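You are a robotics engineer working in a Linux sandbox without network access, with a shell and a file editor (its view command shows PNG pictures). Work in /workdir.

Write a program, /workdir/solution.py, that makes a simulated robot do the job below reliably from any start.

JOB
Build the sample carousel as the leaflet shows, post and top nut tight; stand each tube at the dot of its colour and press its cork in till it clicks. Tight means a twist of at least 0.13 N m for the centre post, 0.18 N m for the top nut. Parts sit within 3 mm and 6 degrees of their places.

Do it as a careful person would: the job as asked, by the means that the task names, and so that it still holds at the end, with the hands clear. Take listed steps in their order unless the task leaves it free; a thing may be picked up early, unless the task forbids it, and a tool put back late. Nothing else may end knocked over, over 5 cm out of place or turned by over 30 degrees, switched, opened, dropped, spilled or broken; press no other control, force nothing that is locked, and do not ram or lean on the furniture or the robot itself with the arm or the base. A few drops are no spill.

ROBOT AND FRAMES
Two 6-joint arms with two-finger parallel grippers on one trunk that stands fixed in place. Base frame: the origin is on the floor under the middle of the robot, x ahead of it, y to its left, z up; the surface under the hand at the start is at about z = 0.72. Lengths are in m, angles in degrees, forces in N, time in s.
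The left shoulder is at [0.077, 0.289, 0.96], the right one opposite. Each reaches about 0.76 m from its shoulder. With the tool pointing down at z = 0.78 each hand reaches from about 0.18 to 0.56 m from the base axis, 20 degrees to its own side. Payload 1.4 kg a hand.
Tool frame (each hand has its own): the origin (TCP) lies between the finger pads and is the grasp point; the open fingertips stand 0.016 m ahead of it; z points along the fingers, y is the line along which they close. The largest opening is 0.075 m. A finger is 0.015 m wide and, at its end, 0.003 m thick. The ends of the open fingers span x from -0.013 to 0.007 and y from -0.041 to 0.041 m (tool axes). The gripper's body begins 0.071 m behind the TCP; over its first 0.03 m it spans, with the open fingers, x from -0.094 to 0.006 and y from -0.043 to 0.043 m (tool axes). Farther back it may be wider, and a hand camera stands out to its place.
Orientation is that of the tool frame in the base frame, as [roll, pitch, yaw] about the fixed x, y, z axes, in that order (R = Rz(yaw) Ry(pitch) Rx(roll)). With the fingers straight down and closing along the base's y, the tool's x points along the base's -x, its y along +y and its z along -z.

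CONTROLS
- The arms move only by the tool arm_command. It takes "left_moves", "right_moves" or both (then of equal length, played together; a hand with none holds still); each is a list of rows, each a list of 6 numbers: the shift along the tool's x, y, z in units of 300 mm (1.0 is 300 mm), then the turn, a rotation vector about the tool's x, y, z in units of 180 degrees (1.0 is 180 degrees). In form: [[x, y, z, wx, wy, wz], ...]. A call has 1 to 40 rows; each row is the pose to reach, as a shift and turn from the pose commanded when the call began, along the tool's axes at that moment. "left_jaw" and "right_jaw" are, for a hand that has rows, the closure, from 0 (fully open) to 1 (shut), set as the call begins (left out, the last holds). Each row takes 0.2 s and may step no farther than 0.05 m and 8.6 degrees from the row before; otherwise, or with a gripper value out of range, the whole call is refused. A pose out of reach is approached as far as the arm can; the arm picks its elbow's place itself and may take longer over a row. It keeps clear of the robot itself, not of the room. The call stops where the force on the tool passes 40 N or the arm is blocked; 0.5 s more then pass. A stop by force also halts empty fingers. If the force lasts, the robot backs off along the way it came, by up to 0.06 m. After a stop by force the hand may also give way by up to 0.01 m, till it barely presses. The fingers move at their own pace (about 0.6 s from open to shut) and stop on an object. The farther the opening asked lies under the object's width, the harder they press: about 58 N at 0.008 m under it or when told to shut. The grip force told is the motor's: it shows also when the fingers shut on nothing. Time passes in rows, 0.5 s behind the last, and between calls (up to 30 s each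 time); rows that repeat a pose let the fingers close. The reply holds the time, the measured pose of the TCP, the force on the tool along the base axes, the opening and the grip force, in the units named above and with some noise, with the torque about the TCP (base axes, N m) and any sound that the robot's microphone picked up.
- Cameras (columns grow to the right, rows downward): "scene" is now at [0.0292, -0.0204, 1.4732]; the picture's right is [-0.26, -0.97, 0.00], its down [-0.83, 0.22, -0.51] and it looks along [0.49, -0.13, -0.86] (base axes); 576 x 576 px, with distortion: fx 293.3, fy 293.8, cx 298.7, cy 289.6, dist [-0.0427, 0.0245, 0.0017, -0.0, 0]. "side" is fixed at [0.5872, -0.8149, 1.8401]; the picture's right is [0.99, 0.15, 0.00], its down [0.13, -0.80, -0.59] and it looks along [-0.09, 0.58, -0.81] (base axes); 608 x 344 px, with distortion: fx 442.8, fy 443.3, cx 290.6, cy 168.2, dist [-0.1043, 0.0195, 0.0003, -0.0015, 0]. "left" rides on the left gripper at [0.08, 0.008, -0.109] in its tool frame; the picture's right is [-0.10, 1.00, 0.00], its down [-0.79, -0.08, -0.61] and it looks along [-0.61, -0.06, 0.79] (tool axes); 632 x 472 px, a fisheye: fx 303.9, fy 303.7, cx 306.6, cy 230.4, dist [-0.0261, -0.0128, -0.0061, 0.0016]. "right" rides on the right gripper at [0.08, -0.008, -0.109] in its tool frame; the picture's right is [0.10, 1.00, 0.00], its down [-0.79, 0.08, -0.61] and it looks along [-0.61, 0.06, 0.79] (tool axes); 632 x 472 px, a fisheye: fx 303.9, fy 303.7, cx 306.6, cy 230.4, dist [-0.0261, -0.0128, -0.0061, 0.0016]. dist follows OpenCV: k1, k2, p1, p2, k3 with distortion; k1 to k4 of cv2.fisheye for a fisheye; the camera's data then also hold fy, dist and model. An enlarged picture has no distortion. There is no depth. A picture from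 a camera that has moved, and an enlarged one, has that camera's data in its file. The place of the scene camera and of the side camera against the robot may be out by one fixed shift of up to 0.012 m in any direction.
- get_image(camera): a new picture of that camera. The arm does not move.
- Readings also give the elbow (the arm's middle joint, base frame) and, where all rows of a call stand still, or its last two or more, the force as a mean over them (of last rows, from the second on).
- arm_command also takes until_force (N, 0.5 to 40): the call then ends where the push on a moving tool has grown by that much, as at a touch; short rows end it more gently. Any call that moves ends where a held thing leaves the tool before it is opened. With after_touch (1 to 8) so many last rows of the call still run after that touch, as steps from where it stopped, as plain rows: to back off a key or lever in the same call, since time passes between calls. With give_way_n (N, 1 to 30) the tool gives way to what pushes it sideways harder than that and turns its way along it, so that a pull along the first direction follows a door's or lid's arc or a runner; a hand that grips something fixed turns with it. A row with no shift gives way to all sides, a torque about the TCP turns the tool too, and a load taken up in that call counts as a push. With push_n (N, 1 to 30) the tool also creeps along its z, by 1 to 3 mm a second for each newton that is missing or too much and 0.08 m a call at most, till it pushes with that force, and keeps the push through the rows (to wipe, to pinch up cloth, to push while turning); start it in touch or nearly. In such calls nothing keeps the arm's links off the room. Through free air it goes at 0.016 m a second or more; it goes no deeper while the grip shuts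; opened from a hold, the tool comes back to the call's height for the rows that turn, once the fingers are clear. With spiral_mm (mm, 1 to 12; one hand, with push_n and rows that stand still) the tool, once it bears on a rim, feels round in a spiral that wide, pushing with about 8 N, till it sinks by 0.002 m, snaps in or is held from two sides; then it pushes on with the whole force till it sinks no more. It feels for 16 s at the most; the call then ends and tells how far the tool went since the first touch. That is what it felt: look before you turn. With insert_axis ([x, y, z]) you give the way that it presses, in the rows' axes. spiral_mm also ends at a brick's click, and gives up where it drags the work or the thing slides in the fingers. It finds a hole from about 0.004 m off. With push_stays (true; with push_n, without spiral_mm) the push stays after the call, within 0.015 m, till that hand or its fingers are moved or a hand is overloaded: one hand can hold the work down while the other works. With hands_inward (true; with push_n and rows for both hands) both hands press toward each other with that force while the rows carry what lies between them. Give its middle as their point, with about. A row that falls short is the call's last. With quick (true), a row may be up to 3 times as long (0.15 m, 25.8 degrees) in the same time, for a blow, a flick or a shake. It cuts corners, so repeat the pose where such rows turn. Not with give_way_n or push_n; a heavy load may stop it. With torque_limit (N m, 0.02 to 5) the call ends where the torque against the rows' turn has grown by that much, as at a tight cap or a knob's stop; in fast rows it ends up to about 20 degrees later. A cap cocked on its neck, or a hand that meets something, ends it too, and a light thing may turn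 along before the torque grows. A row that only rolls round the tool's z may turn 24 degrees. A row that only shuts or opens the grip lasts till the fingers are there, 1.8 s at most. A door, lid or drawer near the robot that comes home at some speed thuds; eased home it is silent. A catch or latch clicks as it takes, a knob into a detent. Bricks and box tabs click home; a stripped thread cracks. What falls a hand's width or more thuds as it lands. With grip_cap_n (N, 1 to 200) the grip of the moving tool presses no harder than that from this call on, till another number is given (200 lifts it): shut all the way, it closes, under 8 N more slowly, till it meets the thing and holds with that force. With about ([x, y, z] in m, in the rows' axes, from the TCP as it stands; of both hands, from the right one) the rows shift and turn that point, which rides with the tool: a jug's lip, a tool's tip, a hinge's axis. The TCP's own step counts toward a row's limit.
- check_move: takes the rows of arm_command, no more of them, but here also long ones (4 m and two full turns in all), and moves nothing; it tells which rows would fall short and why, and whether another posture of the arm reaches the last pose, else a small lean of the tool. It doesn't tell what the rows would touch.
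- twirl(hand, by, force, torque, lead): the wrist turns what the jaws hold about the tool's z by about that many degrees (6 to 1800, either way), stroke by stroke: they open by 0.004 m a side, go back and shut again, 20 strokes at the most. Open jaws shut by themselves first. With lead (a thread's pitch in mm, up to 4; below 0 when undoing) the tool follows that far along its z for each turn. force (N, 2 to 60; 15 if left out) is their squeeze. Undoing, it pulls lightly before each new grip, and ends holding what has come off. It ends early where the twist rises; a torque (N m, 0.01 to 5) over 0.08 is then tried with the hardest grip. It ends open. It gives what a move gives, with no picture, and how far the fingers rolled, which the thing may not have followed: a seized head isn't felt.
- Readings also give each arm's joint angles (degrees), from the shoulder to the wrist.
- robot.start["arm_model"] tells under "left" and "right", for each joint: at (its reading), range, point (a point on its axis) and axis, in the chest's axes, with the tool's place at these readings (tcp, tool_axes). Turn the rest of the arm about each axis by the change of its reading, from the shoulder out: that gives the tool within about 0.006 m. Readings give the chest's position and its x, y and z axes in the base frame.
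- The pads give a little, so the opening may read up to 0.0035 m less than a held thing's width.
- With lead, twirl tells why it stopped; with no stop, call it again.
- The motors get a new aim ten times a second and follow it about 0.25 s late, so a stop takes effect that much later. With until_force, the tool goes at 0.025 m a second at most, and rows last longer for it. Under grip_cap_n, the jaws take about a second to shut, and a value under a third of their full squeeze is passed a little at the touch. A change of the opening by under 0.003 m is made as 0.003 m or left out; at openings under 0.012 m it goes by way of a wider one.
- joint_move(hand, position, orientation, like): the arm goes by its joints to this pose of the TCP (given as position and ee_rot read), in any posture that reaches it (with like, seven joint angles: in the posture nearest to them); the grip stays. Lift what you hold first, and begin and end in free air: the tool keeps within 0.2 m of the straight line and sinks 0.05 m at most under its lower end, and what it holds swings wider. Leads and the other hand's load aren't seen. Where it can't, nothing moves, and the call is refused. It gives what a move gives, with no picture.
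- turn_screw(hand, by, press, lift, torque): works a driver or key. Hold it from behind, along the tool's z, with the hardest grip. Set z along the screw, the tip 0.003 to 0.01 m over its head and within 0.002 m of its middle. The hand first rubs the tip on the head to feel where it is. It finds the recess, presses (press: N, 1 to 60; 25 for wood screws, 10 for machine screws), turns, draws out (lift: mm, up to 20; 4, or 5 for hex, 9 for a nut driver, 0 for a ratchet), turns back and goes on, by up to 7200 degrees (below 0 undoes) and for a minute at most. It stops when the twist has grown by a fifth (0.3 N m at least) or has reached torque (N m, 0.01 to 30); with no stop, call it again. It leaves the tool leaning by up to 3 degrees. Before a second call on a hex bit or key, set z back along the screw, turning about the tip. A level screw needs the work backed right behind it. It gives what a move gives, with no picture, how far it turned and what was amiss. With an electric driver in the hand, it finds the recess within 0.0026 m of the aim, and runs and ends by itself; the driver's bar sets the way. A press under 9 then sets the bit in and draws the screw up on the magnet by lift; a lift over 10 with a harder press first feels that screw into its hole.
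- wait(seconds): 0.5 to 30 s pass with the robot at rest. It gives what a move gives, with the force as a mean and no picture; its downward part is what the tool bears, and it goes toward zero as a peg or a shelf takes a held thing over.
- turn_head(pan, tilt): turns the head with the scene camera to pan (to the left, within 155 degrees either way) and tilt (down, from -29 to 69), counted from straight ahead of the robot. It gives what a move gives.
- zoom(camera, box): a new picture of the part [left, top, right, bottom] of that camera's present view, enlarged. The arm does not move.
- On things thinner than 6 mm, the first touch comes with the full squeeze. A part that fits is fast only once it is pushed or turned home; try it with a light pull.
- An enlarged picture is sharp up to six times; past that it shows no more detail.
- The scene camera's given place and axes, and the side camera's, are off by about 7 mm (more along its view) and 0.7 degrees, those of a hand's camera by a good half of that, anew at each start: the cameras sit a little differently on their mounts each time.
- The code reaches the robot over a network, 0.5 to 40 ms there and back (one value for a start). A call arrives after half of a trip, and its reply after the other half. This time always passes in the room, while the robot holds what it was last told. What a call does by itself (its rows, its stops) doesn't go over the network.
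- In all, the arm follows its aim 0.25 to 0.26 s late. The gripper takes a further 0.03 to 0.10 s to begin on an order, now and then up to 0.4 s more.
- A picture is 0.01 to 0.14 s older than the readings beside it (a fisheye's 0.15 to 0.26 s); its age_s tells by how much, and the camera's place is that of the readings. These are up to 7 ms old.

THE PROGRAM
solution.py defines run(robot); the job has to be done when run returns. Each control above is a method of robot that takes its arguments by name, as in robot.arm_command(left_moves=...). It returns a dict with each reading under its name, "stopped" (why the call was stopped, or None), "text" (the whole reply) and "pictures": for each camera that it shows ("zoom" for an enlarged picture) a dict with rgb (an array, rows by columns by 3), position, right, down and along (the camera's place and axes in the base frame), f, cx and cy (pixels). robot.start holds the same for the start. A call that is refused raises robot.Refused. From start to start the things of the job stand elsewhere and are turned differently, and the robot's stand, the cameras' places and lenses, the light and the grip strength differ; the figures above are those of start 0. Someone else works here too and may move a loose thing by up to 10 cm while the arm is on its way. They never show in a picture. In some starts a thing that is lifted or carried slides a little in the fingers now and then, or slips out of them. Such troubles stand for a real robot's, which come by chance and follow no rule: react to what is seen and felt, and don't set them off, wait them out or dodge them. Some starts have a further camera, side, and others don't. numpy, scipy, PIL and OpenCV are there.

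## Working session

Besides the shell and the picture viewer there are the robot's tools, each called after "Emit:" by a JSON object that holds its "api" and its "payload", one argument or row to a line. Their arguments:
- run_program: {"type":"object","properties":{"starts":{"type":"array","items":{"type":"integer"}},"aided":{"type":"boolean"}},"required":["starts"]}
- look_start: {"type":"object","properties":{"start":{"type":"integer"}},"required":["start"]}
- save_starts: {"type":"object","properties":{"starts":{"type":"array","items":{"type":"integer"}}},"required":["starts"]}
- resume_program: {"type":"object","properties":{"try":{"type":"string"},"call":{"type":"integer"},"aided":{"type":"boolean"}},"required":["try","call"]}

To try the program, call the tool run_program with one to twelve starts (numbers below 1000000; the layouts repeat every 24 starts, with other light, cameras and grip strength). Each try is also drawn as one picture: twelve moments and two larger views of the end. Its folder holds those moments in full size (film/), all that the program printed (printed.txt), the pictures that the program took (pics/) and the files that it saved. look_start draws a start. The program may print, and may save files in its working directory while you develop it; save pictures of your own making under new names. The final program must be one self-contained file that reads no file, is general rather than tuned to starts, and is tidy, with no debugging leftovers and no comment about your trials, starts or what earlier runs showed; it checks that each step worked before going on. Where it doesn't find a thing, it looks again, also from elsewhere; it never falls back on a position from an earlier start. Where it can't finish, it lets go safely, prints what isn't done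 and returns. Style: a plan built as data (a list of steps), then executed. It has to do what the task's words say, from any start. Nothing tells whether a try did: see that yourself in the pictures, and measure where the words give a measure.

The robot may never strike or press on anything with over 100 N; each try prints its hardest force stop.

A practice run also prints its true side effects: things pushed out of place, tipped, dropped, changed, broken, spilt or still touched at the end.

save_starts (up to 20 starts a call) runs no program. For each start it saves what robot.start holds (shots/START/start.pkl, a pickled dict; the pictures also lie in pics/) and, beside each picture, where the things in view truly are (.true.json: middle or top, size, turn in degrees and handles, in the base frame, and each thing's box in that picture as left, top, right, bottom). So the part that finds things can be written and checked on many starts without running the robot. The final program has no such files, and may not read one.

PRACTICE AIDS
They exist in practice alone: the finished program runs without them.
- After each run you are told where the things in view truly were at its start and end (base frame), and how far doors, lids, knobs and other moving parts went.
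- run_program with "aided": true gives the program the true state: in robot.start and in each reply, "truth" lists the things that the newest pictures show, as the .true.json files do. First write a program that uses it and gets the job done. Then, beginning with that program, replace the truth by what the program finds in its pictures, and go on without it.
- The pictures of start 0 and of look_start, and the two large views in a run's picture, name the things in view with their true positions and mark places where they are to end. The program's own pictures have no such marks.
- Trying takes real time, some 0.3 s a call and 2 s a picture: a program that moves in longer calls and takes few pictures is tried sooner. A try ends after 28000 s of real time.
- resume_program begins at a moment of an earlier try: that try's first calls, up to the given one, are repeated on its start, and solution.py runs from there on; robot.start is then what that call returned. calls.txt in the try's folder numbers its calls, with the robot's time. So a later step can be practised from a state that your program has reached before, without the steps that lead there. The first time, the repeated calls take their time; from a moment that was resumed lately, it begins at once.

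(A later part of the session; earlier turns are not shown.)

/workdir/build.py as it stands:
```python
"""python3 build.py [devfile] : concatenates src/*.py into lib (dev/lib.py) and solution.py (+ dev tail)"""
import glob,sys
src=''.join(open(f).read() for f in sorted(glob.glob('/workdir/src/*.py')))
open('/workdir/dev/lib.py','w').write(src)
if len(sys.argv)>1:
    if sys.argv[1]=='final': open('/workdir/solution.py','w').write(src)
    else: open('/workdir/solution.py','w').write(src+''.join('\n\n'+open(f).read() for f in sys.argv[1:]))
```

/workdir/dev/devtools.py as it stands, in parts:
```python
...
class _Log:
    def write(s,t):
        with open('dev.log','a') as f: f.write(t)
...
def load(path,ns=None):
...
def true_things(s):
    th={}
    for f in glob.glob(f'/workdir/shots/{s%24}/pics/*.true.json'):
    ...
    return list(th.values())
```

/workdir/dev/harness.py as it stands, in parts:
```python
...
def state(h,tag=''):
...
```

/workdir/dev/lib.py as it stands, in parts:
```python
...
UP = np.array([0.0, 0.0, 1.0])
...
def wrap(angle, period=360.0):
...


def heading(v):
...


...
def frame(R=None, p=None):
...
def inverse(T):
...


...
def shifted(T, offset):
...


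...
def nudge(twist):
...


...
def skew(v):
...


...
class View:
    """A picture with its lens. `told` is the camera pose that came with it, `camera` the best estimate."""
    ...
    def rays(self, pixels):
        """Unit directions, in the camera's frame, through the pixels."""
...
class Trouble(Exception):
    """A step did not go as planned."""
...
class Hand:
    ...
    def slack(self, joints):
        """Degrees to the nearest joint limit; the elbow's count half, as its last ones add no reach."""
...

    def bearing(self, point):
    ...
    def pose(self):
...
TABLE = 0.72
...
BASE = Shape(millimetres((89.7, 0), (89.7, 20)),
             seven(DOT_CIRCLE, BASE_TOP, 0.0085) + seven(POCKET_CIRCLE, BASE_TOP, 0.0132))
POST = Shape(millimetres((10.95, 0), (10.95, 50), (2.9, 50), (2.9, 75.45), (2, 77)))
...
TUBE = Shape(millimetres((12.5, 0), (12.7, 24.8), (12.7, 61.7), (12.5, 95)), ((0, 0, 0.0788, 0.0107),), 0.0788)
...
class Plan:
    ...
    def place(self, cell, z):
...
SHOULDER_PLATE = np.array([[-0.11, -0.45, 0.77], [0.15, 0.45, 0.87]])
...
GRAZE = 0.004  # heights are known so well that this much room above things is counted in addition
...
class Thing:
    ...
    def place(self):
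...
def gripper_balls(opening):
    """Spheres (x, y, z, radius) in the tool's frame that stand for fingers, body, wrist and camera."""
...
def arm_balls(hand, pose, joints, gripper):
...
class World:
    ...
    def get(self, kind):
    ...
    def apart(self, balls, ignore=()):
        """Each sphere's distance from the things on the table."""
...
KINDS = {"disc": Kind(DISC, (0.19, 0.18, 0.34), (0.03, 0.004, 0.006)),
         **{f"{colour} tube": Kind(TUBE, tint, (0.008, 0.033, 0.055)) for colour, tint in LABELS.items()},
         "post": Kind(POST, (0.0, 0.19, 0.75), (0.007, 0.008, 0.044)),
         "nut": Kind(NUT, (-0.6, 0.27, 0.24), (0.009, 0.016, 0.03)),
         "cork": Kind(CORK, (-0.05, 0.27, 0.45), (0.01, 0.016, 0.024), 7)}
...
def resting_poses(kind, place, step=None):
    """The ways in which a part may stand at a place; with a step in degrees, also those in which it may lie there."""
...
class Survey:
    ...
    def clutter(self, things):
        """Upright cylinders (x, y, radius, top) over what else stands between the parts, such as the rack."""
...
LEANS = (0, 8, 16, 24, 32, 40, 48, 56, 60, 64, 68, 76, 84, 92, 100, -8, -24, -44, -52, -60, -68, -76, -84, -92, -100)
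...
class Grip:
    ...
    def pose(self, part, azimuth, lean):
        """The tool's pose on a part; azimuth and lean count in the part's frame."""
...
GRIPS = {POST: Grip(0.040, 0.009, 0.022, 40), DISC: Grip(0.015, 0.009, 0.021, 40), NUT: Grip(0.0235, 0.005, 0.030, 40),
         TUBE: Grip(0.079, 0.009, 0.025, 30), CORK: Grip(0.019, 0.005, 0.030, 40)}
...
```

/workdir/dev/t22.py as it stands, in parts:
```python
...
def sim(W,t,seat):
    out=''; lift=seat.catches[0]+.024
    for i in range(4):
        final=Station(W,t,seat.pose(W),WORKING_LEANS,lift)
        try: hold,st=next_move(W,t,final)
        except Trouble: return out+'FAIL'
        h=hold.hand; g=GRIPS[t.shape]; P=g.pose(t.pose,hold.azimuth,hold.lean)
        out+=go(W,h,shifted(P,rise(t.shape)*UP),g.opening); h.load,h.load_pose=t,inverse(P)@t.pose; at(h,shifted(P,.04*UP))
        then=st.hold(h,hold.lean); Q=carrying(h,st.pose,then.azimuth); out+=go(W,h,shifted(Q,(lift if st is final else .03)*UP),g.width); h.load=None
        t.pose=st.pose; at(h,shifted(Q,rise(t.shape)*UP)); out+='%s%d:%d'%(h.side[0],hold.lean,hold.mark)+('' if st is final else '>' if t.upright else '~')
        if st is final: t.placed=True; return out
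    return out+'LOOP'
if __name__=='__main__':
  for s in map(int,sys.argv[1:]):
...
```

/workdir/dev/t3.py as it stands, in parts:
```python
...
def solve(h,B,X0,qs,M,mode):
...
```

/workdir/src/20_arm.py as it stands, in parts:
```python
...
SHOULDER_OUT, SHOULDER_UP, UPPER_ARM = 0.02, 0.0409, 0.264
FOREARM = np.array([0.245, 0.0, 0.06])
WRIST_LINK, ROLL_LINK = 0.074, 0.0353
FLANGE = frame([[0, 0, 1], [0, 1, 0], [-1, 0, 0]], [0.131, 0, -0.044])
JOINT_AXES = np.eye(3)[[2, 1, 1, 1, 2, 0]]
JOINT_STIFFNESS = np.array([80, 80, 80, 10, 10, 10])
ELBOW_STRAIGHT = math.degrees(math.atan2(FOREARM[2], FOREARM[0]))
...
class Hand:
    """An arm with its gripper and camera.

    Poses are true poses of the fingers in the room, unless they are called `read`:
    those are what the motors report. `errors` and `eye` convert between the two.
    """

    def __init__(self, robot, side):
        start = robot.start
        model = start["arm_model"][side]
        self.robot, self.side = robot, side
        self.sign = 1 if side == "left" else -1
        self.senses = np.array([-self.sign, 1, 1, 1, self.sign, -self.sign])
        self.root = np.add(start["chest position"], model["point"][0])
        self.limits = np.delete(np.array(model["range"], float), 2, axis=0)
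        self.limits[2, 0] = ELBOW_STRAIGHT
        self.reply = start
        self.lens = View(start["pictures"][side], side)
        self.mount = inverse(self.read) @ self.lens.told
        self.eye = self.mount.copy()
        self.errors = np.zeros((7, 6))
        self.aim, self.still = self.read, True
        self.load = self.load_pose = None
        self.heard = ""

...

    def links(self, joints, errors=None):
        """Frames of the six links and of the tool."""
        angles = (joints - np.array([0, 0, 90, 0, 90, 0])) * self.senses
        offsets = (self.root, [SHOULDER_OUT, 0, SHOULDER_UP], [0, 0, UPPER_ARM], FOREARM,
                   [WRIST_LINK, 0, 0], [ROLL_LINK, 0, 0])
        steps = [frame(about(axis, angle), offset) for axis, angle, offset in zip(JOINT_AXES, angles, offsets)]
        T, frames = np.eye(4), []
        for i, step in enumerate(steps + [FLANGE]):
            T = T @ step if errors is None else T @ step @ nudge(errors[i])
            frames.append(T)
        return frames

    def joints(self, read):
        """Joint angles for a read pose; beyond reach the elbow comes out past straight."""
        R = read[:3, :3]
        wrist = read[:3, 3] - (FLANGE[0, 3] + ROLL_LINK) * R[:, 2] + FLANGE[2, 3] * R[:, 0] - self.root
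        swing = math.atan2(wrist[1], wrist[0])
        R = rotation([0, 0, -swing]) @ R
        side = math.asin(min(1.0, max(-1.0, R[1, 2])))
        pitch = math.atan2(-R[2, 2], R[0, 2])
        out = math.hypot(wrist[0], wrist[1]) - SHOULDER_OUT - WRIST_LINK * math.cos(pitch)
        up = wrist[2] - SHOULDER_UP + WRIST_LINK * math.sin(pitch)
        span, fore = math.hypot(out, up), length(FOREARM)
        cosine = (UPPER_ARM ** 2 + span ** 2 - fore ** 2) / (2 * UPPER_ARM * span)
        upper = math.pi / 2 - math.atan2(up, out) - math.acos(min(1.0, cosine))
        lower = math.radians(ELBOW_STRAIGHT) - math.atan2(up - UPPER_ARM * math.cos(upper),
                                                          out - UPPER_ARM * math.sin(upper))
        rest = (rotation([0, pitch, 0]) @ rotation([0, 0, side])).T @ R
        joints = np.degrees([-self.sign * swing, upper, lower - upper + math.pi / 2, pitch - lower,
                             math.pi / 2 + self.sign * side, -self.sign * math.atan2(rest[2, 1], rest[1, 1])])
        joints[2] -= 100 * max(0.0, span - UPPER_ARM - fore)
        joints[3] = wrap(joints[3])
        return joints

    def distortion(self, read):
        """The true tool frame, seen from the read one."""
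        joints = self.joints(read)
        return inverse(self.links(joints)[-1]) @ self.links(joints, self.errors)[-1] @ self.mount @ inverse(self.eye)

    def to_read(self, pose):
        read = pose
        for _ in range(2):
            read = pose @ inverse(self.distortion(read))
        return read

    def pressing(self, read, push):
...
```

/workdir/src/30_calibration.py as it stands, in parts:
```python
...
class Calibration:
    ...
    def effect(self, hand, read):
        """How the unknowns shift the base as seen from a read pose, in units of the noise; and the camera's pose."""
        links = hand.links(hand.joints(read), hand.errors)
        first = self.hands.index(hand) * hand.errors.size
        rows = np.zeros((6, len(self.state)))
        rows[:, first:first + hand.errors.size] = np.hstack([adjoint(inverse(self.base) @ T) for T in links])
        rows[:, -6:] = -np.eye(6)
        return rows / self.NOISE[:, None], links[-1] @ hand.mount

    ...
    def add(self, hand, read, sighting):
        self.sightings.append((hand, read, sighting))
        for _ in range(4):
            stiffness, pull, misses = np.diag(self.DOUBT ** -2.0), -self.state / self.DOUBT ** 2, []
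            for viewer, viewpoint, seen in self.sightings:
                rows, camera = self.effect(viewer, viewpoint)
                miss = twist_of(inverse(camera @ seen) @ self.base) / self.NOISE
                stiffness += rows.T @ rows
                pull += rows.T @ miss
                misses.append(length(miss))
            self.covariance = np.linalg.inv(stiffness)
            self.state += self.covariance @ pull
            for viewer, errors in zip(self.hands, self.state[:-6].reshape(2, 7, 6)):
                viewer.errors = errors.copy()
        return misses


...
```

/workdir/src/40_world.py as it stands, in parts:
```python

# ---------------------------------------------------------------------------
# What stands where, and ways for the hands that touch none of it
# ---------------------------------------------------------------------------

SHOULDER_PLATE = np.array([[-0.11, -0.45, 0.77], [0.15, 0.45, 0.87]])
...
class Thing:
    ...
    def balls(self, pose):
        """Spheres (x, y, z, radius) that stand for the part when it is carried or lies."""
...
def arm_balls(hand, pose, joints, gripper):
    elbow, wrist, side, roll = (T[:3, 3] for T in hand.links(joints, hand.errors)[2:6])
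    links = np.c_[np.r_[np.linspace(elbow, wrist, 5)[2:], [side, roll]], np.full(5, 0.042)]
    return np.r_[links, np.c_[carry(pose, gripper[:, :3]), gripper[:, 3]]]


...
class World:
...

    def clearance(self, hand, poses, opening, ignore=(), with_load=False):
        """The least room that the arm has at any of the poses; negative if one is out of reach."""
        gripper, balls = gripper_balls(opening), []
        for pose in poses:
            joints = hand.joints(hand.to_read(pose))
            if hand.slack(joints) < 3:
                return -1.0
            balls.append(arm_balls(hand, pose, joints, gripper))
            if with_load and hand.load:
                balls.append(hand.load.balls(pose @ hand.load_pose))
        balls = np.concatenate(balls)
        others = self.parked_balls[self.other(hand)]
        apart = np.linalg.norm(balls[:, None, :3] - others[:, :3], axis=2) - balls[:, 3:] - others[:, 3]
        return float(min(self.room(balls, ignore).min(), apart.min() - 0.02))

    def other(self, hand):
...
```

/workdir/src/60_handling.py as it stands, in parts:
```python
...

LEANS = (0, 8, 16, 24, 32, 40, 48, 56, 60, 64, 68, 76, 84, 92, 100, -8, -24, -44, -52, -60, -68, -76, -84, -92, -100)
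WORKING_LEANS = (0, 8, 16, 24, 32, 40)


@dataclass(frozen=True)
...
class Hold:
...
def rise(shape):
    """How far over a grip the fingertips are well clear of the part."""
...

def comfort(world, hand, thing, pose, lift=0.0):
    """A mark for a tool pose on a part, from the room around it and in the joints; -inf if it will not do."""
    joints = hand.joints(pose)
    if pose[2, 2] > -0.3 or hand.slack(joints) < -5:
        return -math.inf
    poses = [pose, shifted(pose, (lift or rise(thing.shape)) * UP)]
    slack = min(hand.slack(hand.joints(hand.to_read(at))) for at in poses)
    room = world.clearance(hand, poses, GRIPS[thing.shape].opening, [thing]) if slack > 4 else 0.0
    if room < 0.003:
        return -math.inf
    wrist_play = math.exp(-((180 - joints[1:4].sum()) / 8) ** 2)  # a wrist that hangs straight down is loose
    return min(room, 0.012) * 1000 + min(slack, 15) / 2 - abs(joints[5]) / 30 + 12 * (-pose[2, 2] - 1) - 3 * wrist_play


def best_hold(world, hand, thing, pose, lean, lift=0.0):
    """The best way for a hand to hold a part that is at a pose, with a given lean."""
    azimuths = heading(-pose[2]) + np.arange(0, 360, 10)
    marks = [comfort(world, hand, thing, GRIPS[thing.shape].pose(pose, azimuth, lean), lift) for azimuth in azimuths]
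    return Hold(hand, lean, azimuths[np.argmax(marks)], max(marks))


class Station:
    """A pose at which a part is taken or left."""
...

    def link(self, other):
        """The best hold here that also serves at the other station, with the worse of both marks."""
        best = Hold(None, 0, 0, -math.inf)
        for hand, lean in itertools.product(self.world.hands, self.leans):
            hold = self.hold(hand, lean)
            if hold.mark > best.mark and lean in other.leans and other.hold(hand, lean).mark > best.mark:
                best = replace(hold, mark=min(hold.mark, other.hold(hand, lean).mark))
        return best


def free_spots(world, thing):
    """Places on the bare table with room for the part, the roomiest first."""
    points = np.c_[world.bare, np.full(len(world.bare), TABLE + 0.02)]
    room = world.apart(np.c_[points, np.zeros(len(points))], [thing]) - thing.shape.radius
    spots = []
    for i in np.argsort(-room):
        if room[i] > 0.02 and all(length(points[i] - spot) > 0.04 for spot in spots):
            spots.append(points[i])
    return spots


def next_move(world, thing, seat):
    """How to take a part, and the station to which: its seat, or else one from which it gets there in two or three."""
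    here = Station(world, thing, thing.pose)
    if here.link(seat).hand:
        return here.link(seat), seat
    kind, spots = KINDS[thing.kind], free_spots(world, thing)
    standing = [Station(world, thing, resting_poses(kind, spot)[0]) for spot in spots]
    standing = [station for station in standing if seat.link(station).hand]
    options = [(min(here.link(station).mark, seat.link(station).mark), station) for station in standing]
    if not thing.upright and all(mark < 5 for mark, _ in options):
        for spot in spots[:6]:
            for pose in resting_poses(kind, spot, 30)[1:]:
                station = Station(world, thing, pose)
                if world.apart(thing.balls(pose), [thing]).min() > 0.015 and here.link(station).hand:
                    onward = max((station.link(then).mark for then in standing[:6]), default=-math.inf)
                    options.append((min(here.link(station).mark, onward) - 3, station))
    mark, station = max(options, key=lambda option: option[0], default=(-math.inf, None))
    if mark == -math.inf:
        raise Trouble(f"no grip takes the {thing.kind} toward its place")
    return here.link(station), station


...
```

```bash
cd /workdir; python3 - <<'E'
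import re
def sub(f,a,b,n=1):
    s=open(f).read(); assert s.count(a)>=1,(f,a); 
    if n: assert s.count(a)==n,(f,a,s.count(a))
    open(f,'w').write(s.replace(a,b))
f='src/20_arm.py'
sub(f,'''JOINT_STIFFNESS =''','''JOINT_TURNS = np.array([skew(axis) for axis in JOINT_AXES])
JOINT_STIFFNESS =''')
sub(f,'''those are what the motors report. `errors` and `eye` convert between the two.''','''those are what the motors report. The links' `flaws` and the camera's place `eye` convert between the two.''')
sub(f,'''        self.limits = np.delete''','''        self.bones = np.array([frame(p=p) for p in (self.root, [SHOULDER_OUT, 0, SHOULDER_UP], [0, 0, UPPER_ARM], FOREARM,
                                                    [WRIST_LINK, 0, 0], [ROLL_LINK, 0, 0])] + [FLANGE])
        self.limits = np.delete''')
sub(f,'''        self.errors = np.zeros((7, 6))
''','''        self.flaws = np.eye(4)
''')
s=open(f).read()
a=s.index('    def links(self'); b=s.index('    def joints(self')
s=s[:a]+'''    def links(self, joints, flaws=np.eye(4)):
        """Frames of the six links and of the tool."""
        angles = np.radians((joints - [0, 0, 90, 0, 90, 0]) * self.senses)[:, None, None]
        steps = self.bones.copy()
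        steps[:6, :3, :3] += np.sin(angles) * JOINT_TURNS + (1 - np.cos(angles)) * JOINT_TURNS @ JOINT_TURNS
        return list(itertools.accumulate(steps @ flaws, np.matmul))

'''+s[b:]
open(f,'w').write(s)
sub(f,'self.links(joints, self.errors)','self.links(joints, self.flaws)')
sub(f,'''    def to_read(self, pose):
        read = pose
        for _ in range(2):
            read = pose @ inverse(self.distortion(read))
        return read
''','''    def to_read(self, pose, rounds=2):
        read = pose
        for _ in range(rounds):
            read = pose @ inverse(self.distortion(read))
        return read

    def posture(self, pose):
        return self.joints(self.to_read(pose, 1))
''')
f='src/30_calibration.py'
sub(f,'''        links = hand.links(hand.joints(read), hand.errors)
        first = self.hands.index(hand) * hand.errors.size
        rows = np.zeros((6, len(self.state)))
        rows[:, first:first + hand.errors.size] =''','''        links = hand.links(hand.joints(read), hand.flaws)
        first = self.hands.index(hand) * len(self.LINK_DOUBT)
        rows = np.zeros((6, len(self.state)))
        rows[:, first:first + len(self.LINK_DOUBT)] =''')
sub(f,'''            for viewer, errors in zip(self.hands, self.state[:-6].reshape(2, 7, 6)):
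                viewer.errors = errors.copy()''','''            for viewer, twists in zip(self.hands, self.state[:-6].reshape(2, 7, 6)):
                viewer.flaws = np.array([nudge(twist) for twist in twists])''')
f='src/40_world.py'
sub(f,'hand.links(joints, hand.errors)','hand.links(joints, hand.flaws)')
for f in ('src/40_world.py','src/50_looking.py','src/60_handling.py'):
    s=open(f).read(); s=re.sub(r'hand\.joints\(hand\.to_read\((\w+)\)\)',r'hand.posture(\1)',s); open(f,'w').write(s)
E
grep -n "errors" src/*.py; python3 build.py; cd dev; cat > t23.py <<'E'
from t22 import *
import t22
def getw(s):
    W=load(f'w/{s}.pkl')
    for t in W.things: t.shape=BASE if t.kind=='base' else KINDS[t.kind].shape
    return W
E
(timeout 580 python3 t15.py 0 1 2 3 4 11 13 > /tmp/a.txt 2>&1 &  timeout 580 python3 t15.py 6 5 7 8 9 18 > /tmp/b.txt 2>&1; wait); cat /tmp/a.txt /tmp/b.txt | cut -c1-200
```

```text
0 nut 48 cor 40 dis 34 ora 32 pin 24 pur 23 (cor 22) (nut 22) blu 18 pos 16!9 red 11 (pos 11) yel 10 gre 8 22s
1 dis 52 nut 48 cor 47 yel 29 ora 28 pin 28 blu 28 pur 22 red 21 (cor 20) (nut 19) gre 13 pos 13 (pos 11) 23s
2 dis 57 cor 53 nut 43 pin 36 ora 34 yel 32 pos 30 pur 28 (cor 28) blu 25 red 23 (nut 21) gre 19 22s
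3 cor 43 nut 41 dis 40 ora 36 pos 32 red 29 blu 29 pin 29 (cor 27) (nut 26) yel 26 pur 24 gre 17 19s
4 dis 71 cor 55 nut 53 pin 42 ora 39 pur 33 blu 32 pos 31 yel 27 (cor 23) (nut 22) gre 17 red 17 (pos 13) (ora 10) 23s
11 dis 58 cor 38 pur 34 ora 33 nut 26 pin 24 (nut 23) blu 23 (cor 22) pos 19!25 red 18 (pos 10) gre 10 yel 10 21s
13 dis 61 cor 61 nut 46 pin 37 yel 37 blu 37 red 33 (cor 31) ora 30 pur 25 gre 24 (nut 20) 24s
6 dis 63 cor 53 nut 47 yel 27 (cor 26) ora 24 blu 23 pur 23 red 22 pos 22!10 pin 21 (nut 19) gre 15 24s
5 blu 27 cor 27 (cor 27) nut 27 pin 25!9 pur 21!9 yel 20 (nut 19) red 19 pos 16 gre 14 ora 14 22s
7 cor 55 dis 42 nut 38 ora 30 yel 30 blu 30 pin 28 (cor 26) red 25 gre 20 (nut 20) pur 19 pos 19!31 (pos 11) 22s
8 cor 50 nut 44 ora 39!7 yel 33 pos 32 pur 28!7 dis 27 pin 27 blu 26 red 23 (nut 21) (cor 18) gre 10 19s
9 nut 39 dis 38 cor 33 pur 23 (cor 22) (nut 21) pin 20 pos 19 ora 18 red 16 blu 13 (pos 11) yel 8 gre 7 23s
18 dis 70 cor 58 nut 49 pos 44 pur 43 ora 38 blu 38 pin 29 (nut 26) gre 25 (cor 23) red 22 yel 19 (ora 15) (pos 11) 23s
```

```bash
cd /workdir/dev; cat > t23.py <<'E'
from t22 import *
s=int(sys.argv[1]); W=getw(s); t=W.get('post'); b=W.get('base')
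print('base',b.place.round(3),'post',t.place.round(3),t.pose[:3,2].round(2))
for th in W.things: print(th.kind,(th.place-b.place).round(3)[:2],end='; ')
print()
for h in W.hands:
  for lean in LEANS:
    for az in heading(-t.pose[2])+np.arange(0,360,10):
        P=GRIPS[POST].pose(t.pose,az,lean)
        if P[2,2]>-.3: continue
        j=h.posture(P)
        if h.slack(j)<0: continue
        B=arm_balls(h,P,j,gripper_balls(.033)); c,r=B[:,:3],B[:,3]
        leeway = np.interp(c[:, 2] - TABLE, [0.03, 0.06, 0.3, 0.34], [0.03, 0.055, 0.055, 0.09])
        lim = np.maximum(W.parts_extent + leeway[:, None], W.own_extent)-c[:,:2]@W.directions.T-r[:,None]
        i,d=np.unravel_index(lim.argmin(),lim.shape)
        if abs(wrap(az-heading(-t.pose[2]),180))<5: print(h.side,lean,round(az),'slack %.0f floor %.0f apart %.0f fence %.0f dir %d z %.2f'%(h.slack(j),(c[:,2]-TABLE+GRAZE-r).min()*1e3,W.apart(B,[t]).min()*1e3,lim.min()*1e3,d*10,c[i,2]))
E
python3 t23.py 6; cd ..; python3 mont.py v/a.png 2 600 shots/6/pics/000_scene.png shots/6/pics/000_side.png shots/6/pics/000_left.png shots/6/pics/000_right.png 2>&1 | tail -1; ls shots/6/pics
```

```text
base [ 0.421 -0.047  0.72 ] post [ 0.444 -0.183  0.727] [ 0.92 -0.39  0.  ]
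base [0. 0.]; cork [-0.144  0.05 ]; disc [-0.    -0.289]; cork [-0.153 -0.017]; cork [-0.129  0.139]; cork [-0.162  0.286]; cork [-0.074  0.126]; cork [-0.142 -0.237]; cork [-0.068 -0.166]; nut [-0.137 -0.069]; yellow tube [-0.065  0.174]; orange tube [-0.127  0.345]; blue tube [0.067 0.174]; purple tube [-0.058  0.359]; red tube [0.062 0.275]; post [ 0.023 -0.136]; pink tube [0.011 0.197]; green tube [0.064 0.225]; 
right 76 0 slack 15 floor 4 apart 55 fence -47 dir 350 z 0.96
right 84 0 slack 24 floor 4 apart 56 fence -30 dir 0 z 0.80
right 92 0 slack 31 floor 4 apart 55 fence -20 dir 0 z 0.81
right 100 0 slack 37 floor 4 apart 53 fence -9 dir 0 z 0.82
000_left.json
000_left.png
000_left.true.json
000_right.json
000_right.png
000_right.true.json
000_scene.json
000_scene.png
000_scene.true.json
000_side.json
000_side.png
000_side.true.json
```

View /workdir/v/a.png

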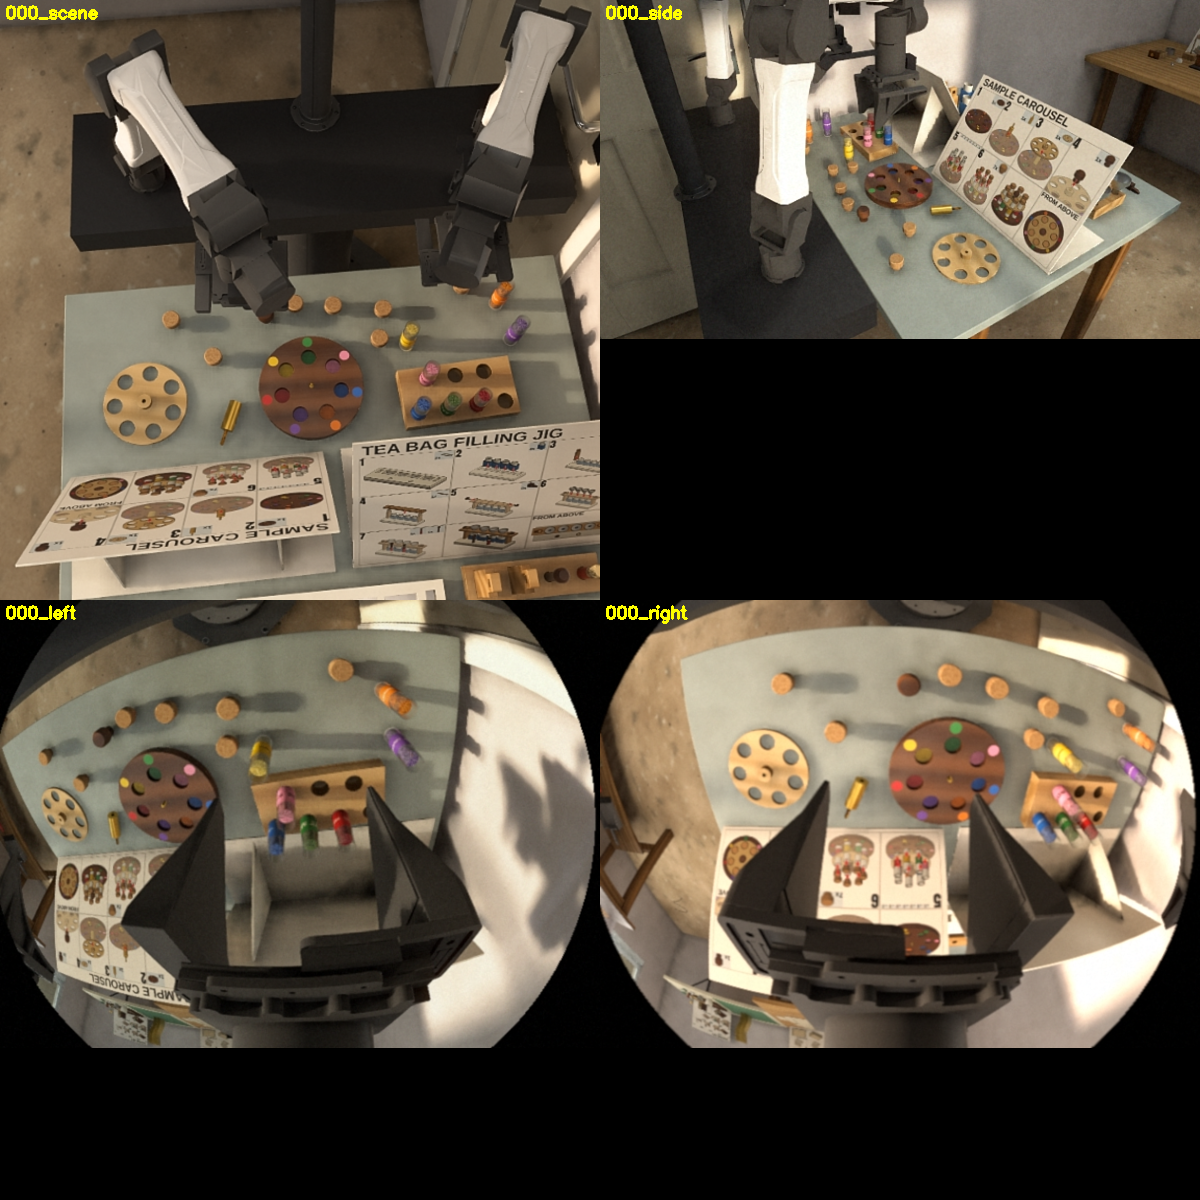

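```bash
cd /workdir; cat > dev/ed.py <<'E'
def sub(f,a,b,n=1):
    f='/workdir/'+f; s=open(f).read(); assert s.count(a)>=1,(f,a)
    if n: assert s.count(a)==n,(f,a,s.count(a))
    open(f,'w').write(s.replace(a,b))
def between(f,a,b,new):
    f='/workdir/'+f; s=open(f).read(); i=s.index(a); j=s.index(b,i) if b else len(s); open(f,'w').write(s[:i]+new+s[j:])
E
python3 - <<'E'
import sys; sys.path.insert(0,'dev')
from ed import *
f='src/60_handling.py'
between(f,'LEANS = (0, 8','WORKING_LEANS','''LEANS = (0, 8, 16, 24, 32, 40, 48, 56, 60, 64, 68, 76, 84, 92, 100, 110, 120,
         -8, -24, -44, -52, -60, -68, -76, -84, -92, -100, -110, -120)
''')
sub(f,'''WORKING_LEANS = (0, 8, 16, 24, 32, 40)
''','''WORKING_LEANS = (0, 8, 16, 24, 32, 40)
GOOD_HOLD = 15
''')
between(f,'def comfort','def best_hold','''def comfort(world, hand, thing, pose, lift=0.0):
    """A mark for a tool pose on a part, from the room around it and in the joints; -inf if it will not do."""
    if pose[2, 2] > -0.3 or hand.slack(hand.joints(pose)) < -5:
        return -math.inf
    poses = [pose, shifted(pose, (lift or rise(thing.shape)) * UP)]
    postures = [hand.posture(at) for at in poses]
    slack = min(map(hand.slack, postures))
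    room = world.clearance(hand, poses, GRIPS[thing.shape].opening, [thing], postures=postures) if slack > 4 else 0.0
    if room < 0.003:
        return -math.inf
    joints = postures[0]
    wrist_play = math.exp(-((180 - joints[1:4].sum()) / 8) ** 2)  # a wrist that hangs straight down is loose
    return min(room, 0.012) * 1000 + min(slack, 15) / 2 - abs(joints[5]) / 30 + 12 * (-pose[2, 2] - 1) - 3 * wrist_play


''')
between(f,'    def link(self','def free_spots','''    def link(self, other):
        """A good hold here that also serves at the other station, with the worse of both marks."""
        best = Hold(None, 0, 0, -math.inf)
        for lean, hand in itertools.product(self.leans, self.world.hands):
            if best.mark < GOOD_HOLD and lean in other.leans:
                hold = self.hold(hand, lean)
                if hold.mark > best.mark and other.hold(hand, lean).mark > best.mark:
                    best = replace(hold, mark=min(hold.mark, other.hold(hand, lean).mark))
        return best


''')
between(f,'def next_move','''

# ---------------------------------------------------------------------------
# Taking a part''','''def best_of(options, enough):
    """The best of the (mark, ...) options, or the first whose mark is enough."""
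    best = (-math.inf, None)
    for option in options:
        best = max(best, option, key=lambda either: either[0])
        if best[0] >= enough:
            break
    return best


def next_move(world, thing, seat):
    """How to take a part, and the station to which: its seat, or else one from which it gets there in two or three."""
    here = Station(world, thing, thing.pose)
    if here.link(seat).hand:
        return here.link(seat), seat
    kind, spots = KINDS[thing.kind], free_spots(world, thing)
    standing = [Station(world, thing, resting_poses(kind, spot)[0]) for spot in spots]

    def onward(start):
        marks = ((min(start.link(then).mark, seat.link(then).mark), then) for then in standing if seat.link(then).hand)
        return best_of(marks, 9)

    mark, station = onward(here)
    if mark < 4 and not thing.upright:
        lying = [Station(world, thing, pose) for spot in spots[:6] for pose in resting_poses(kind, spot, 30)[1:]
                 if world.apart(thing.balls(pose), [thing]).min() > 0.015]
        detours = ((min(here.link(via).mark, onward(via)[0]) - 2, via) for via in lying if here.link(via).hand)
        mark, station = best_of(itertools.chain([(mark, station)], detours), min(5, best_of(
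            ((here.hold(hand, lean).mark - 2.5, None) for hand in world.hands for lean in LEANS), 5)[0]))
    if mark == -math.inf:
        raise Trouble(f"no grip takes the {thing.kind} toward its place")
    return here.link(station), station
''')
f='src/40_world.py'
sub(f,'''    def clearance(self, hand, poses, opening, ignore=(), with_load=False):''','''    def clearance(self, hand, poses, opening, ignore=(), with_load=False, postures=None):''')
sub(f,'''        for pose in poses:
            joints = hand.posture(pose)
''','''        for pose, joints in zip(poses, postures or map(hand.posture, poses)):
''')
E
python3 build.py; cd dev; (timeout 580 python3 t22.py 0 1 2 3 4 11 > /tmp/a.txt 2>&1 &  timeout 580 python3 t22.py 6 7 8 9 18 > /tmp/b.txt 2>&1; wait); cat /tmp/a.txt /tmp/b.txt
```

```text
0 pos r-100:8~r60:9>r0:16 [r8 200] dis r0:13 nut r0:15 [r8 200] pur l16:18>r16:14 pin l32:13 blu r48:15>r16:15 yel l40:12 gre l56:14>r16:15 red l60:13>r16:15 ora l68:10>r32:13 l24:16>r24:14 r32:13 r16:14 r16:14 r8:13 r16:14 r24:13 bare 1193 28s
1 pos l-44:5>l16:18 [l16 150] dis l32:15 nut l16:18 [l24 140] pin l16:15 yel l32:13 pur l32:13 blu l32:13 gre l40:12 red l56:13>r32:11 ora FAIL l40:11 l40:7 l24:13 r24:14 l16:14 r32:11 FAIL bare 1105 19s
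2 pos r-52:8>r16:18 [r24 140] dis r16:16 nut r16:15 [r32 140] pur NOWAYr64:12>r32:13 yel r40:13 pin r24:14 ora l40:6 red l40:5 gre l24:13 blu l32:13 r40:13 r16:13 l24:13 r32:12 r16:14 r16:13 l32:12 bare 1048 19s
3 pos FAIL [r40 80] dis r8:15 nut r16:17 [r16 180] yel l24:14 pur l32:13 pin l16:15 ora NOWAYl64:11>r32:12 blu l16:15 red l32:13 gre l24:14 l16:14 r16:11 r16:13 r32:13 l16:13 r8:12 r24:13 bare 1073 15s
4 pos NOWAYr-100:9~l-52:10>r8:18 [r8 200] dis r0:11 nut r8:17 [r8 200] pin l16:14 pur l32:13 yel l24:14 blu l32:13 gre l32:14 red l40:12 ora l64:4>r24:13 l40:3 l40:12 l40:7 l24:13 r16:15 l24:13 r16:12 bare 1016 25s
11 pos r-52:4>r0:11 [r8 200] dis r0:12 nut r0:16 [r8 200] pur l40:7 pin l32:13 ora l40:6 blu r32:13 yel l32:13 gre r48:11>r8:15 red NOWAYl64:11>r16:15 l40:11 l40:6 r16:14 l40:12 r24:13 r8:15 r16:14 bare 1098 22s
6 pos r110:9~r60:9>l8:17 [l8 200] dis r8:15 nut r8:18 [r8 200] ora l32:13 pur l32:11 yel r16:15 pin l8:15 red l40:11 gre l24:14 blu l24:14 l16:13 r16:12 r16:14 r16:14 r24:14 r16:14 l16:14 bare 992 17s
7 pos r-110:6~r60:6>r0:16 [l8 200] dis r8:15 nut r0:15 [l8 200] yel l16:15 pur l32:14 pin l8:15 ora l40:7 gre l16:14 blu l16:15 red l32:13 r0:10 r24:14 r8:12 r8:12 l16:14 l16:14 l40:10 bare 929 31s
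8 pos l-52:9~l-44:10>l24:17 [r8 200] dis NOWAYr0:6 nut r8:18 [r8 200] pur l40:12 yel l24:14 pin l32:13 blu l40:12 gre NOWAYl64:11>r16:15 ora NOWAYl64:11>r32:13 red NOWAYl64:11>r16:15 l40:11 l16:14 l24:14 r24:14 r16:14 r16:13 r16:14 bare 1165 23s
9 pos r-44:9>l0:16 [l8 200] dis l16:16 nut l0:16 [l8 200] pin l8:15 yel l8:15 blu l16:15 pur l32:13 gre l24:14 ora l56:12>NOWAYl16:15 red l32:13 FAIL FAIL FAIL FAIL FAIL FAIL FAIL bare 1370 87s
18 pos r0:15 [r8 200] dis r8:15 nut r8:18 [r8 200] pur r40:11 blu r40:13 pin l32:13 yel l40:13 red NOWAYl68:9>r16:15 gre NOWAYl68:9>r16:15 ora NOWAYl68:9>r24:14 r40:13 r-24:17>r16:14 r16:14 r16:14 r24:13 r16:14 r16:13 bare 1173 20s
```

```bash
cd /workdir/dev; cat > t23.py <<'E'
from t22 import *
def parts(W,h,P,op,ign=(),load=False):
    j=h.posture(P); B=arm_balls(h,P,j,gripper_balls(op))
    if load and h.load: B=np.r_[B,h.load.balls(P@h.load_pose)]
    c,r=B[:,:3],B[:,3]
    leeway = np.interp(c[:, 2] - TABLE, [0.03, 0.06, 0.3, 0.34], [0.03, 0.055, 0.055, 0.09])
    lim = np.maximum(W.parts_extent + leeway[:, None], W.own_extent)-c[:,:2]@W.directions.T-r[:,None]
    i,d=np.unravel_index(lim.argmin(),lim.shape); o=W.parked_balls[W.other(h)]; ap=W.apart(B,ign)
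    return dict(slack=h.slack(j)-1,floor=(c[:,2]-TABLE+GRAZE-r).min()*1e3,apart=ap.min()*1e3,fence=lim.min()*1e3,plate=(np.linalg.norm(c - c.clip(*SHOULDER_PLATE), axis=1) - 0.005 - r).min()*1e3,other=((np.linalg.norm(c[:,None]-o[:,:3],axis=2)-B[:,3:]-o[:,3]).min()-.02)*1e3),'dir %d z %.2f ball %d/%d j %s'%(d*10,c[i,2],i,ap.argmin(),j.round())
def fmt(p): return ' '.join('%s %.0f'%kv for kv in p[0].items() if kv[1]<12)+' '+p[1]
def why(W,t,pose=None,top=6):
    pose=t.pose if pose is None else pose; out=[]
    for h in W.hands:
      for lean in LEANS:
        best=None
        for az in heading(-pose[2])+np.arange(0,360,10):
            P=GRIPS[t.shape].pose(pose,az,lean)
            if P[2,2]>-.3 or h.slack(h.joints(P))<-25: continue
            p=min((parts(W,h,Q,GRIPS[t.shape].opening,[t]) for Q in (P,shifted(P,rise(t.shape)*UP))),key=lambda p:min(p[0].values()))
            m=min(p[0].values())
            if best is None or m>best[0]: best=(m,h.side,lean,round(az),fmt(p))
        if best: out.append(best)
    for o in sorted(out,reverse=True)[:top]: print('  ',*o[1:])
if __name__=='__main__':
  for a in sys.argv[1:]:
    s,k=a.split(':'); W=getw(int(s)); t=W.get(k.replace('_',' ')); b=W.get('base')
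    print(a,'base',b.place.round(3),k,t.place.round(3),t.pose[:3,2].round(2)); why(W,t)
E
python3 t23.py 1:orange_tube 3:post 8:disc 4:post; python3 - <<'E'
from t23 import *
W=getw(9); b=W.get('base')
for t in W.things: print(t.kind,t.place.round(3),end='; ')
E
```

```text
1:orange_tube base [0.495 0.021 0.72 ] orange_tube [0.801 0.273 0.718] [-0.01 -0.    1.  ]
   left 64 27 slack -2 dir 80 z 0.95 ball 25/27 j [  8.  86.  12.  21. 121.  14.]
   left 68 37 slack -3 dir 330 z 0.94 ball 22/27 j [ 10.  87.  11.  20. 132.  19.]
   left 60 27 slack -3 dir 80 z 0.95 ball 25/27 j [  7.  85.  10.  27. 119.  16.]
   left 56 27 slack -3 fence 10 dir 80 z 0.95 ball 25/27 j [  7.  83.   9.  32. 117.  18.]
   left 48 27 slack -5 fence 1 dir 80 z 0.95 ball 25/27 j [  6.  81.   7.  42. 114.  21.]
   left -24 -123 slack -8 fence -7 dir 340 z 0.91 ball 17/85 j [  10.   81.   -1.   75.  112. -117.]
3:post base [ 0.469 -0.012  0.72 ] post [ 0.516 -0.143  0.727] [-0.66 -0.75 -0.  ]
   right -44 180 floor 3 apart 9 dir 350 z 0.84 ball 22/27 j [ 10.  42. 120. -25.  61. -32.]
   right -52 180 floor 3 dir 350 z 0.84 ball 22/71 j [ 12.  42. 114. -11.  66. -33.]
   right -60 180 floor 2 fence 6 dir 350 z 0.83 ball 22/63 j [ 14.  43. 106.   1.  71. -34.]
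   right -76 190 floor -0 fence 6 dir 350 z 0.83 ball 22/63 j [ 21.  48.  95.  16.  90. -32.]
   right -68 190 floor -0 dir 350 z 0.84 ball 22/63 j [ 20.  44. 105.   4.  85. -33.]
   right -84 190 floor 0 fence -2 dir 350 z 0.83 ball 22/77 j [ 23.  53.  84.  29.  94. -30.]
8:disc base [ 0.471 -0.06   0.72 ] disc [ 0.232 -0.263  0.72 ] [-0.  0.  1.]
   right -8 384 floor 12 dir 300 z 0.81 ball 14/85 j [ 24.  24. 142.  18.  96. -30.]
   right -24 354 floor 12 dir 300 z 0.78 ball 22/25 j [ 17.  40. 123.  39.  95.  -7.]
   right 0 274 slack 10 fence 9 plate 5 dir 270 z 0.82 ball 22/21 j [  1.  16. 153.   8.  92.  57.]
   right -44 374 floor -0 apart 5 dir 310 z 0.74 ball 22/25 j [ 27.  57. 105.  58. 103. -13.]
   left -44 384 slack 3 floor -0 apart 1 dir 310 z 0.74 ball 22/25 j [ 59.  79.  50.  34.  50. 114.]
   right 8 274 slack 8 floor 12 plate -1 dir 270 z 0.83 ball 22/17 j [  8.  12. 157.   5. 100.  63.]
4:post base [ 0.458 -0.02   0.72 ] post [ 0.369 -0.147  0.73 ] [ 0.09 -1.   -0.  ]
   right -100 180 floor 6 dir 300 z 0.87 ball 27/85 j [ 33.  42. 110.  33.  99. -62.]
   right -110 180 floor 6 dir 300 z 0.88 ball 27/85 j [ 37.  47. 104.  39. 107. -57.]
   left 120 0 floor 5 fence 10 dir 310 z 0.84 ball 25/27 j [ 53.  69.  55.  34.  74. -27.]
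   right -92 190 floor 3 fence 5 dir 300 z 0.86 ball 27/85 j [ 32.  33. 125.  13.  96. -64.]
   right 110 10 slack 6 floor 3 fence 6 dir 310 z 0.84 ball 25/50 j [ 26.  31. 127.  20. 111. 111.]
   right 120 0 slack 1 floor 5 fence 10 dir 310 z 0.84 ball 25/27 j [ 29.  40. 110.  42. 117. 116.]
base [0.367 0.148 0.72 ]; cork [0.234 0.226 0.718]; cork [0.29  0.271 0.717]; cork [0.201 0.291 0.719]; nut [0.33  0.025 0.718]; disc [ 0.36  -0.127  0.719]; cork [0.241 0.134 0.72 ]; cork [0.235 0.057 0.72 ]; cork [0.279 0.325 0.72 ]; cork [ 0.194 -0.105  0.719]; purple tube [0.337 0.514 0.722]; pink tube [0.348 0.337 0.719]; post [0.46  0.035 0.73 ]; orange tube [0.277 0.578 0.714]; red tube [0.407 0.411 0.718]; blue tube [0.404 0.307 0.722]; yellow tube [0.349 0.385 0.719]; green tube [0.406 0.362 0.718]; 
```

```bash
cd /workdir/dev; python3 - <<'E'
from t23 import *
W=getw(9)
for t in W.things:
    if t.kind=='cork' and t.place[0]<.22: print(t.place); why(W,t,top=5)
W=getw(1); W.things=[t for t in W.things if 'tube' not in t.kind or 'orange' in t.kind]; t=W.get('orange tube'); why(W,t)
print(W.clutter[np.linalg.norm(W.clutter[:,:2]-t.place[:2],axis=1)<.16][:,:2].round(2).tolist())
h=W.hands[0]
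for lean in (64,68,72,76):
    print(lean,fmt(parts(W,h,GRIPS[TUBE].pose(t.pose,h.bearing(t.place),lean),.036,[t])))
E
cd ..; python3 mont.py v/a.png 2 600 shots/1/pics/000_scene.png shots/9/pics/000_scene.png
```

```text
[0.2008 0.2913 0.7188]
   left -24 315 floor 10 apart 8 plate 7 dir 140 z 0.88 ball 27/76 j [ 22.  34. 137.  29.  99. -23.]
   left -44 305 floor -1 apart -4 plate 7 dir 10 z 0.74 ball 25/76 j [ 31.  51. 122.  46. 106. -20.]
   right -44 305 slack -11 floor -1 apart -4 plate 7 dir 10 z 0.74 ball 25/76 j [ 64.  76.  58.  19.  51. 128.]
   left -52 295 floor -15 apart -11 plate -6 dir 10 z 0.73 ball 25/25 j [ 37.  58. 118.  50. 111. -21.]
   right -52 305 slack -14 floor -15 apart -11 plate 10 dir 10 z 0.73 ball 25/13 j [ 63.  77.  62.   8.  44. 131.]
[ 0.1936 -0.1048  0.719 ]
   left 48 195 slack 2 plate 12 dir 290 z 0.84 ball 17/27 j [  59.   55.   75.   64.   45. -115.]
   right -24 315 floor 11 plate 1 dir 290 z 1.00 ball 1/85 j [ 28.  32. 139.  13.  66.  72.]
   left -24 405 floor 11 plate 1 dir 290 z 0.80 ball 14/25 j [ 57.  47. 104.  20.  66. 102.]
   right -44 305 floor -0 apart 4 plate -0 dir 290 z 0.90 ball 2/25 j [ 18.  45. 137.  12.  47.  66.]
   left -44 395 floor -1 apart 1 dir 300 z 0.74 ball 22/84 j [51. 59. 93. 28. 46. 83.]
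   left 64 17 slack -1 fence 6 dir 80 z 0.95 ball 25/27 j [  6.  86.  13.  18. 110.   8.]
   left 60 17 slack -2 fence 3 dir 80 z 0.95 ball 25/27 j [  5.  85.  12.  24. 109.   9.]
   left 68 37 slack -3 dir 330 z 0.94 ball 22/27 j [ 10.  87.  11.  20. 132.  19.]
   left 56 17 slack -3 fence -1 dir 80 z 0.95 ball 25/27 j [  5.  84.  10.  29. 108.  10.]
   left 48 27 slack -5 fence 1 dir 80 z 0.95 ball 25/27 j [  6.  81.   7.  42. 114.  21.]
   left -52 -123 slack -6 fence -5 dir 330 z 0.88 ball 17/84 j [  14.   88.    3.   57.  139. -122.]
[[0.66, 0.21], [0.67, 0.2], [0.67, 0.21], [0.67, 0.22], [0.67, 0.21]]
64 slack 2 fence -13 dir 80 z 0.90 ball 25/27 j [ 1. 89. 19.  8. 89. -3.]
68 slack 10 fence -12 dir 80 z 0.90 ball 25/27 j [ 1. 82. 36. -6. 89. -3.]
72 fence -11 dir 80 z 0.89 ball 25/27 j [  1.  81.  43. -16.  89.  -3.]
76 floor 6 fence -10 dir 80 z 0.89 ball 25/27 j [  1.  80.  48. -24.  89.  -3.]
```

View /workdir/v/a.png

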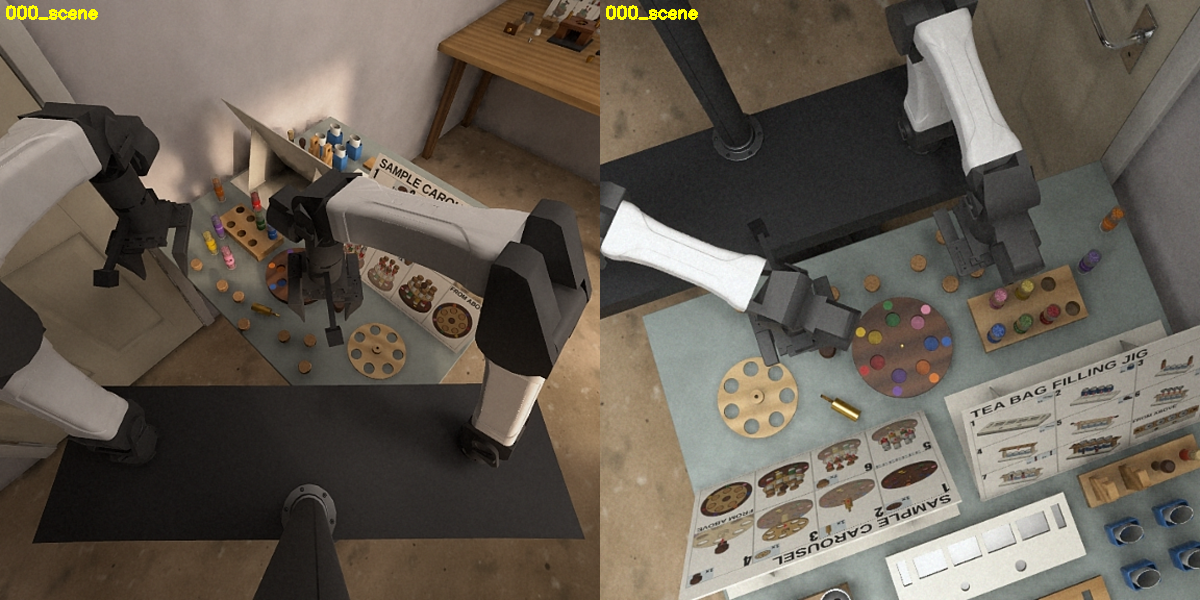

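```bash
cd /workdir/dev; cat > t24.py <<'E'
from devtools import *; from lib import *
import pickle
st=pickle.load(open('/workdir/shots/6/start.pkl','rb'))
V={k:View(p,k) for k,p in st['pictures'].items()}
def ray(v,px): return v.camera[:3,3], v.camera[:3,:3]@v.rays([px])[0]
def tri(*obs):
    A=np.zeros((3,3)); b=np.zeros(3)
    for v,px in obs:
        o,d=ray(V[v],px); M=np.eye(3)-np.outer(d,d); A+=M; b+=M@o
    return np.linalg.solve(A,b)
def onz(v,px,z=.72):
    o,d=ray(V[v],px); return o+d*(z-o[2])/d[2]
T=true_things(6); tb=[t for t in T if t['name']=='carousel base'][0]; print(tb['centre'],V['scene'].size,V['side'].size)
a=V['scene'].size[0]/600; b=V['side'].size[0]/600
S=lambda x,y:('scene',(x*a,y*a)); D=lambda x,y:('side',((x-600)*b,y*b))
print('base',tri(S(311,386),D(898,183)).round(3))
print('top1',tri(S(341,532),D(983,73)).round(3),'top2',tri(S(15,566),D(1133,146)).round(3))
print('bot1',tri(S(324,452),D(926,172)).round(3),'bot2',tri(S(70,478),D(1050,268)).round(3))
print('foot',onz(*S(55,464)).round(3),onz(*S(343,450)).round(3))
E
python3 t24.py
```

```text
[0.425, -0.05, 0.736] [576 576] [608 344]
base [ 0.409 -0.064  0.747]
top1 [ 0.671 -0.046  0.991] top2 [ 0.676 -0.464  0.995]
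bot1 [ 0.515 -0.047  0.734] bot2 [ 0.528 -0.467  0.757]
foot [ 0.497 -0.505  0.72 ] [ 0.517 -0.018  0.72 ]
```

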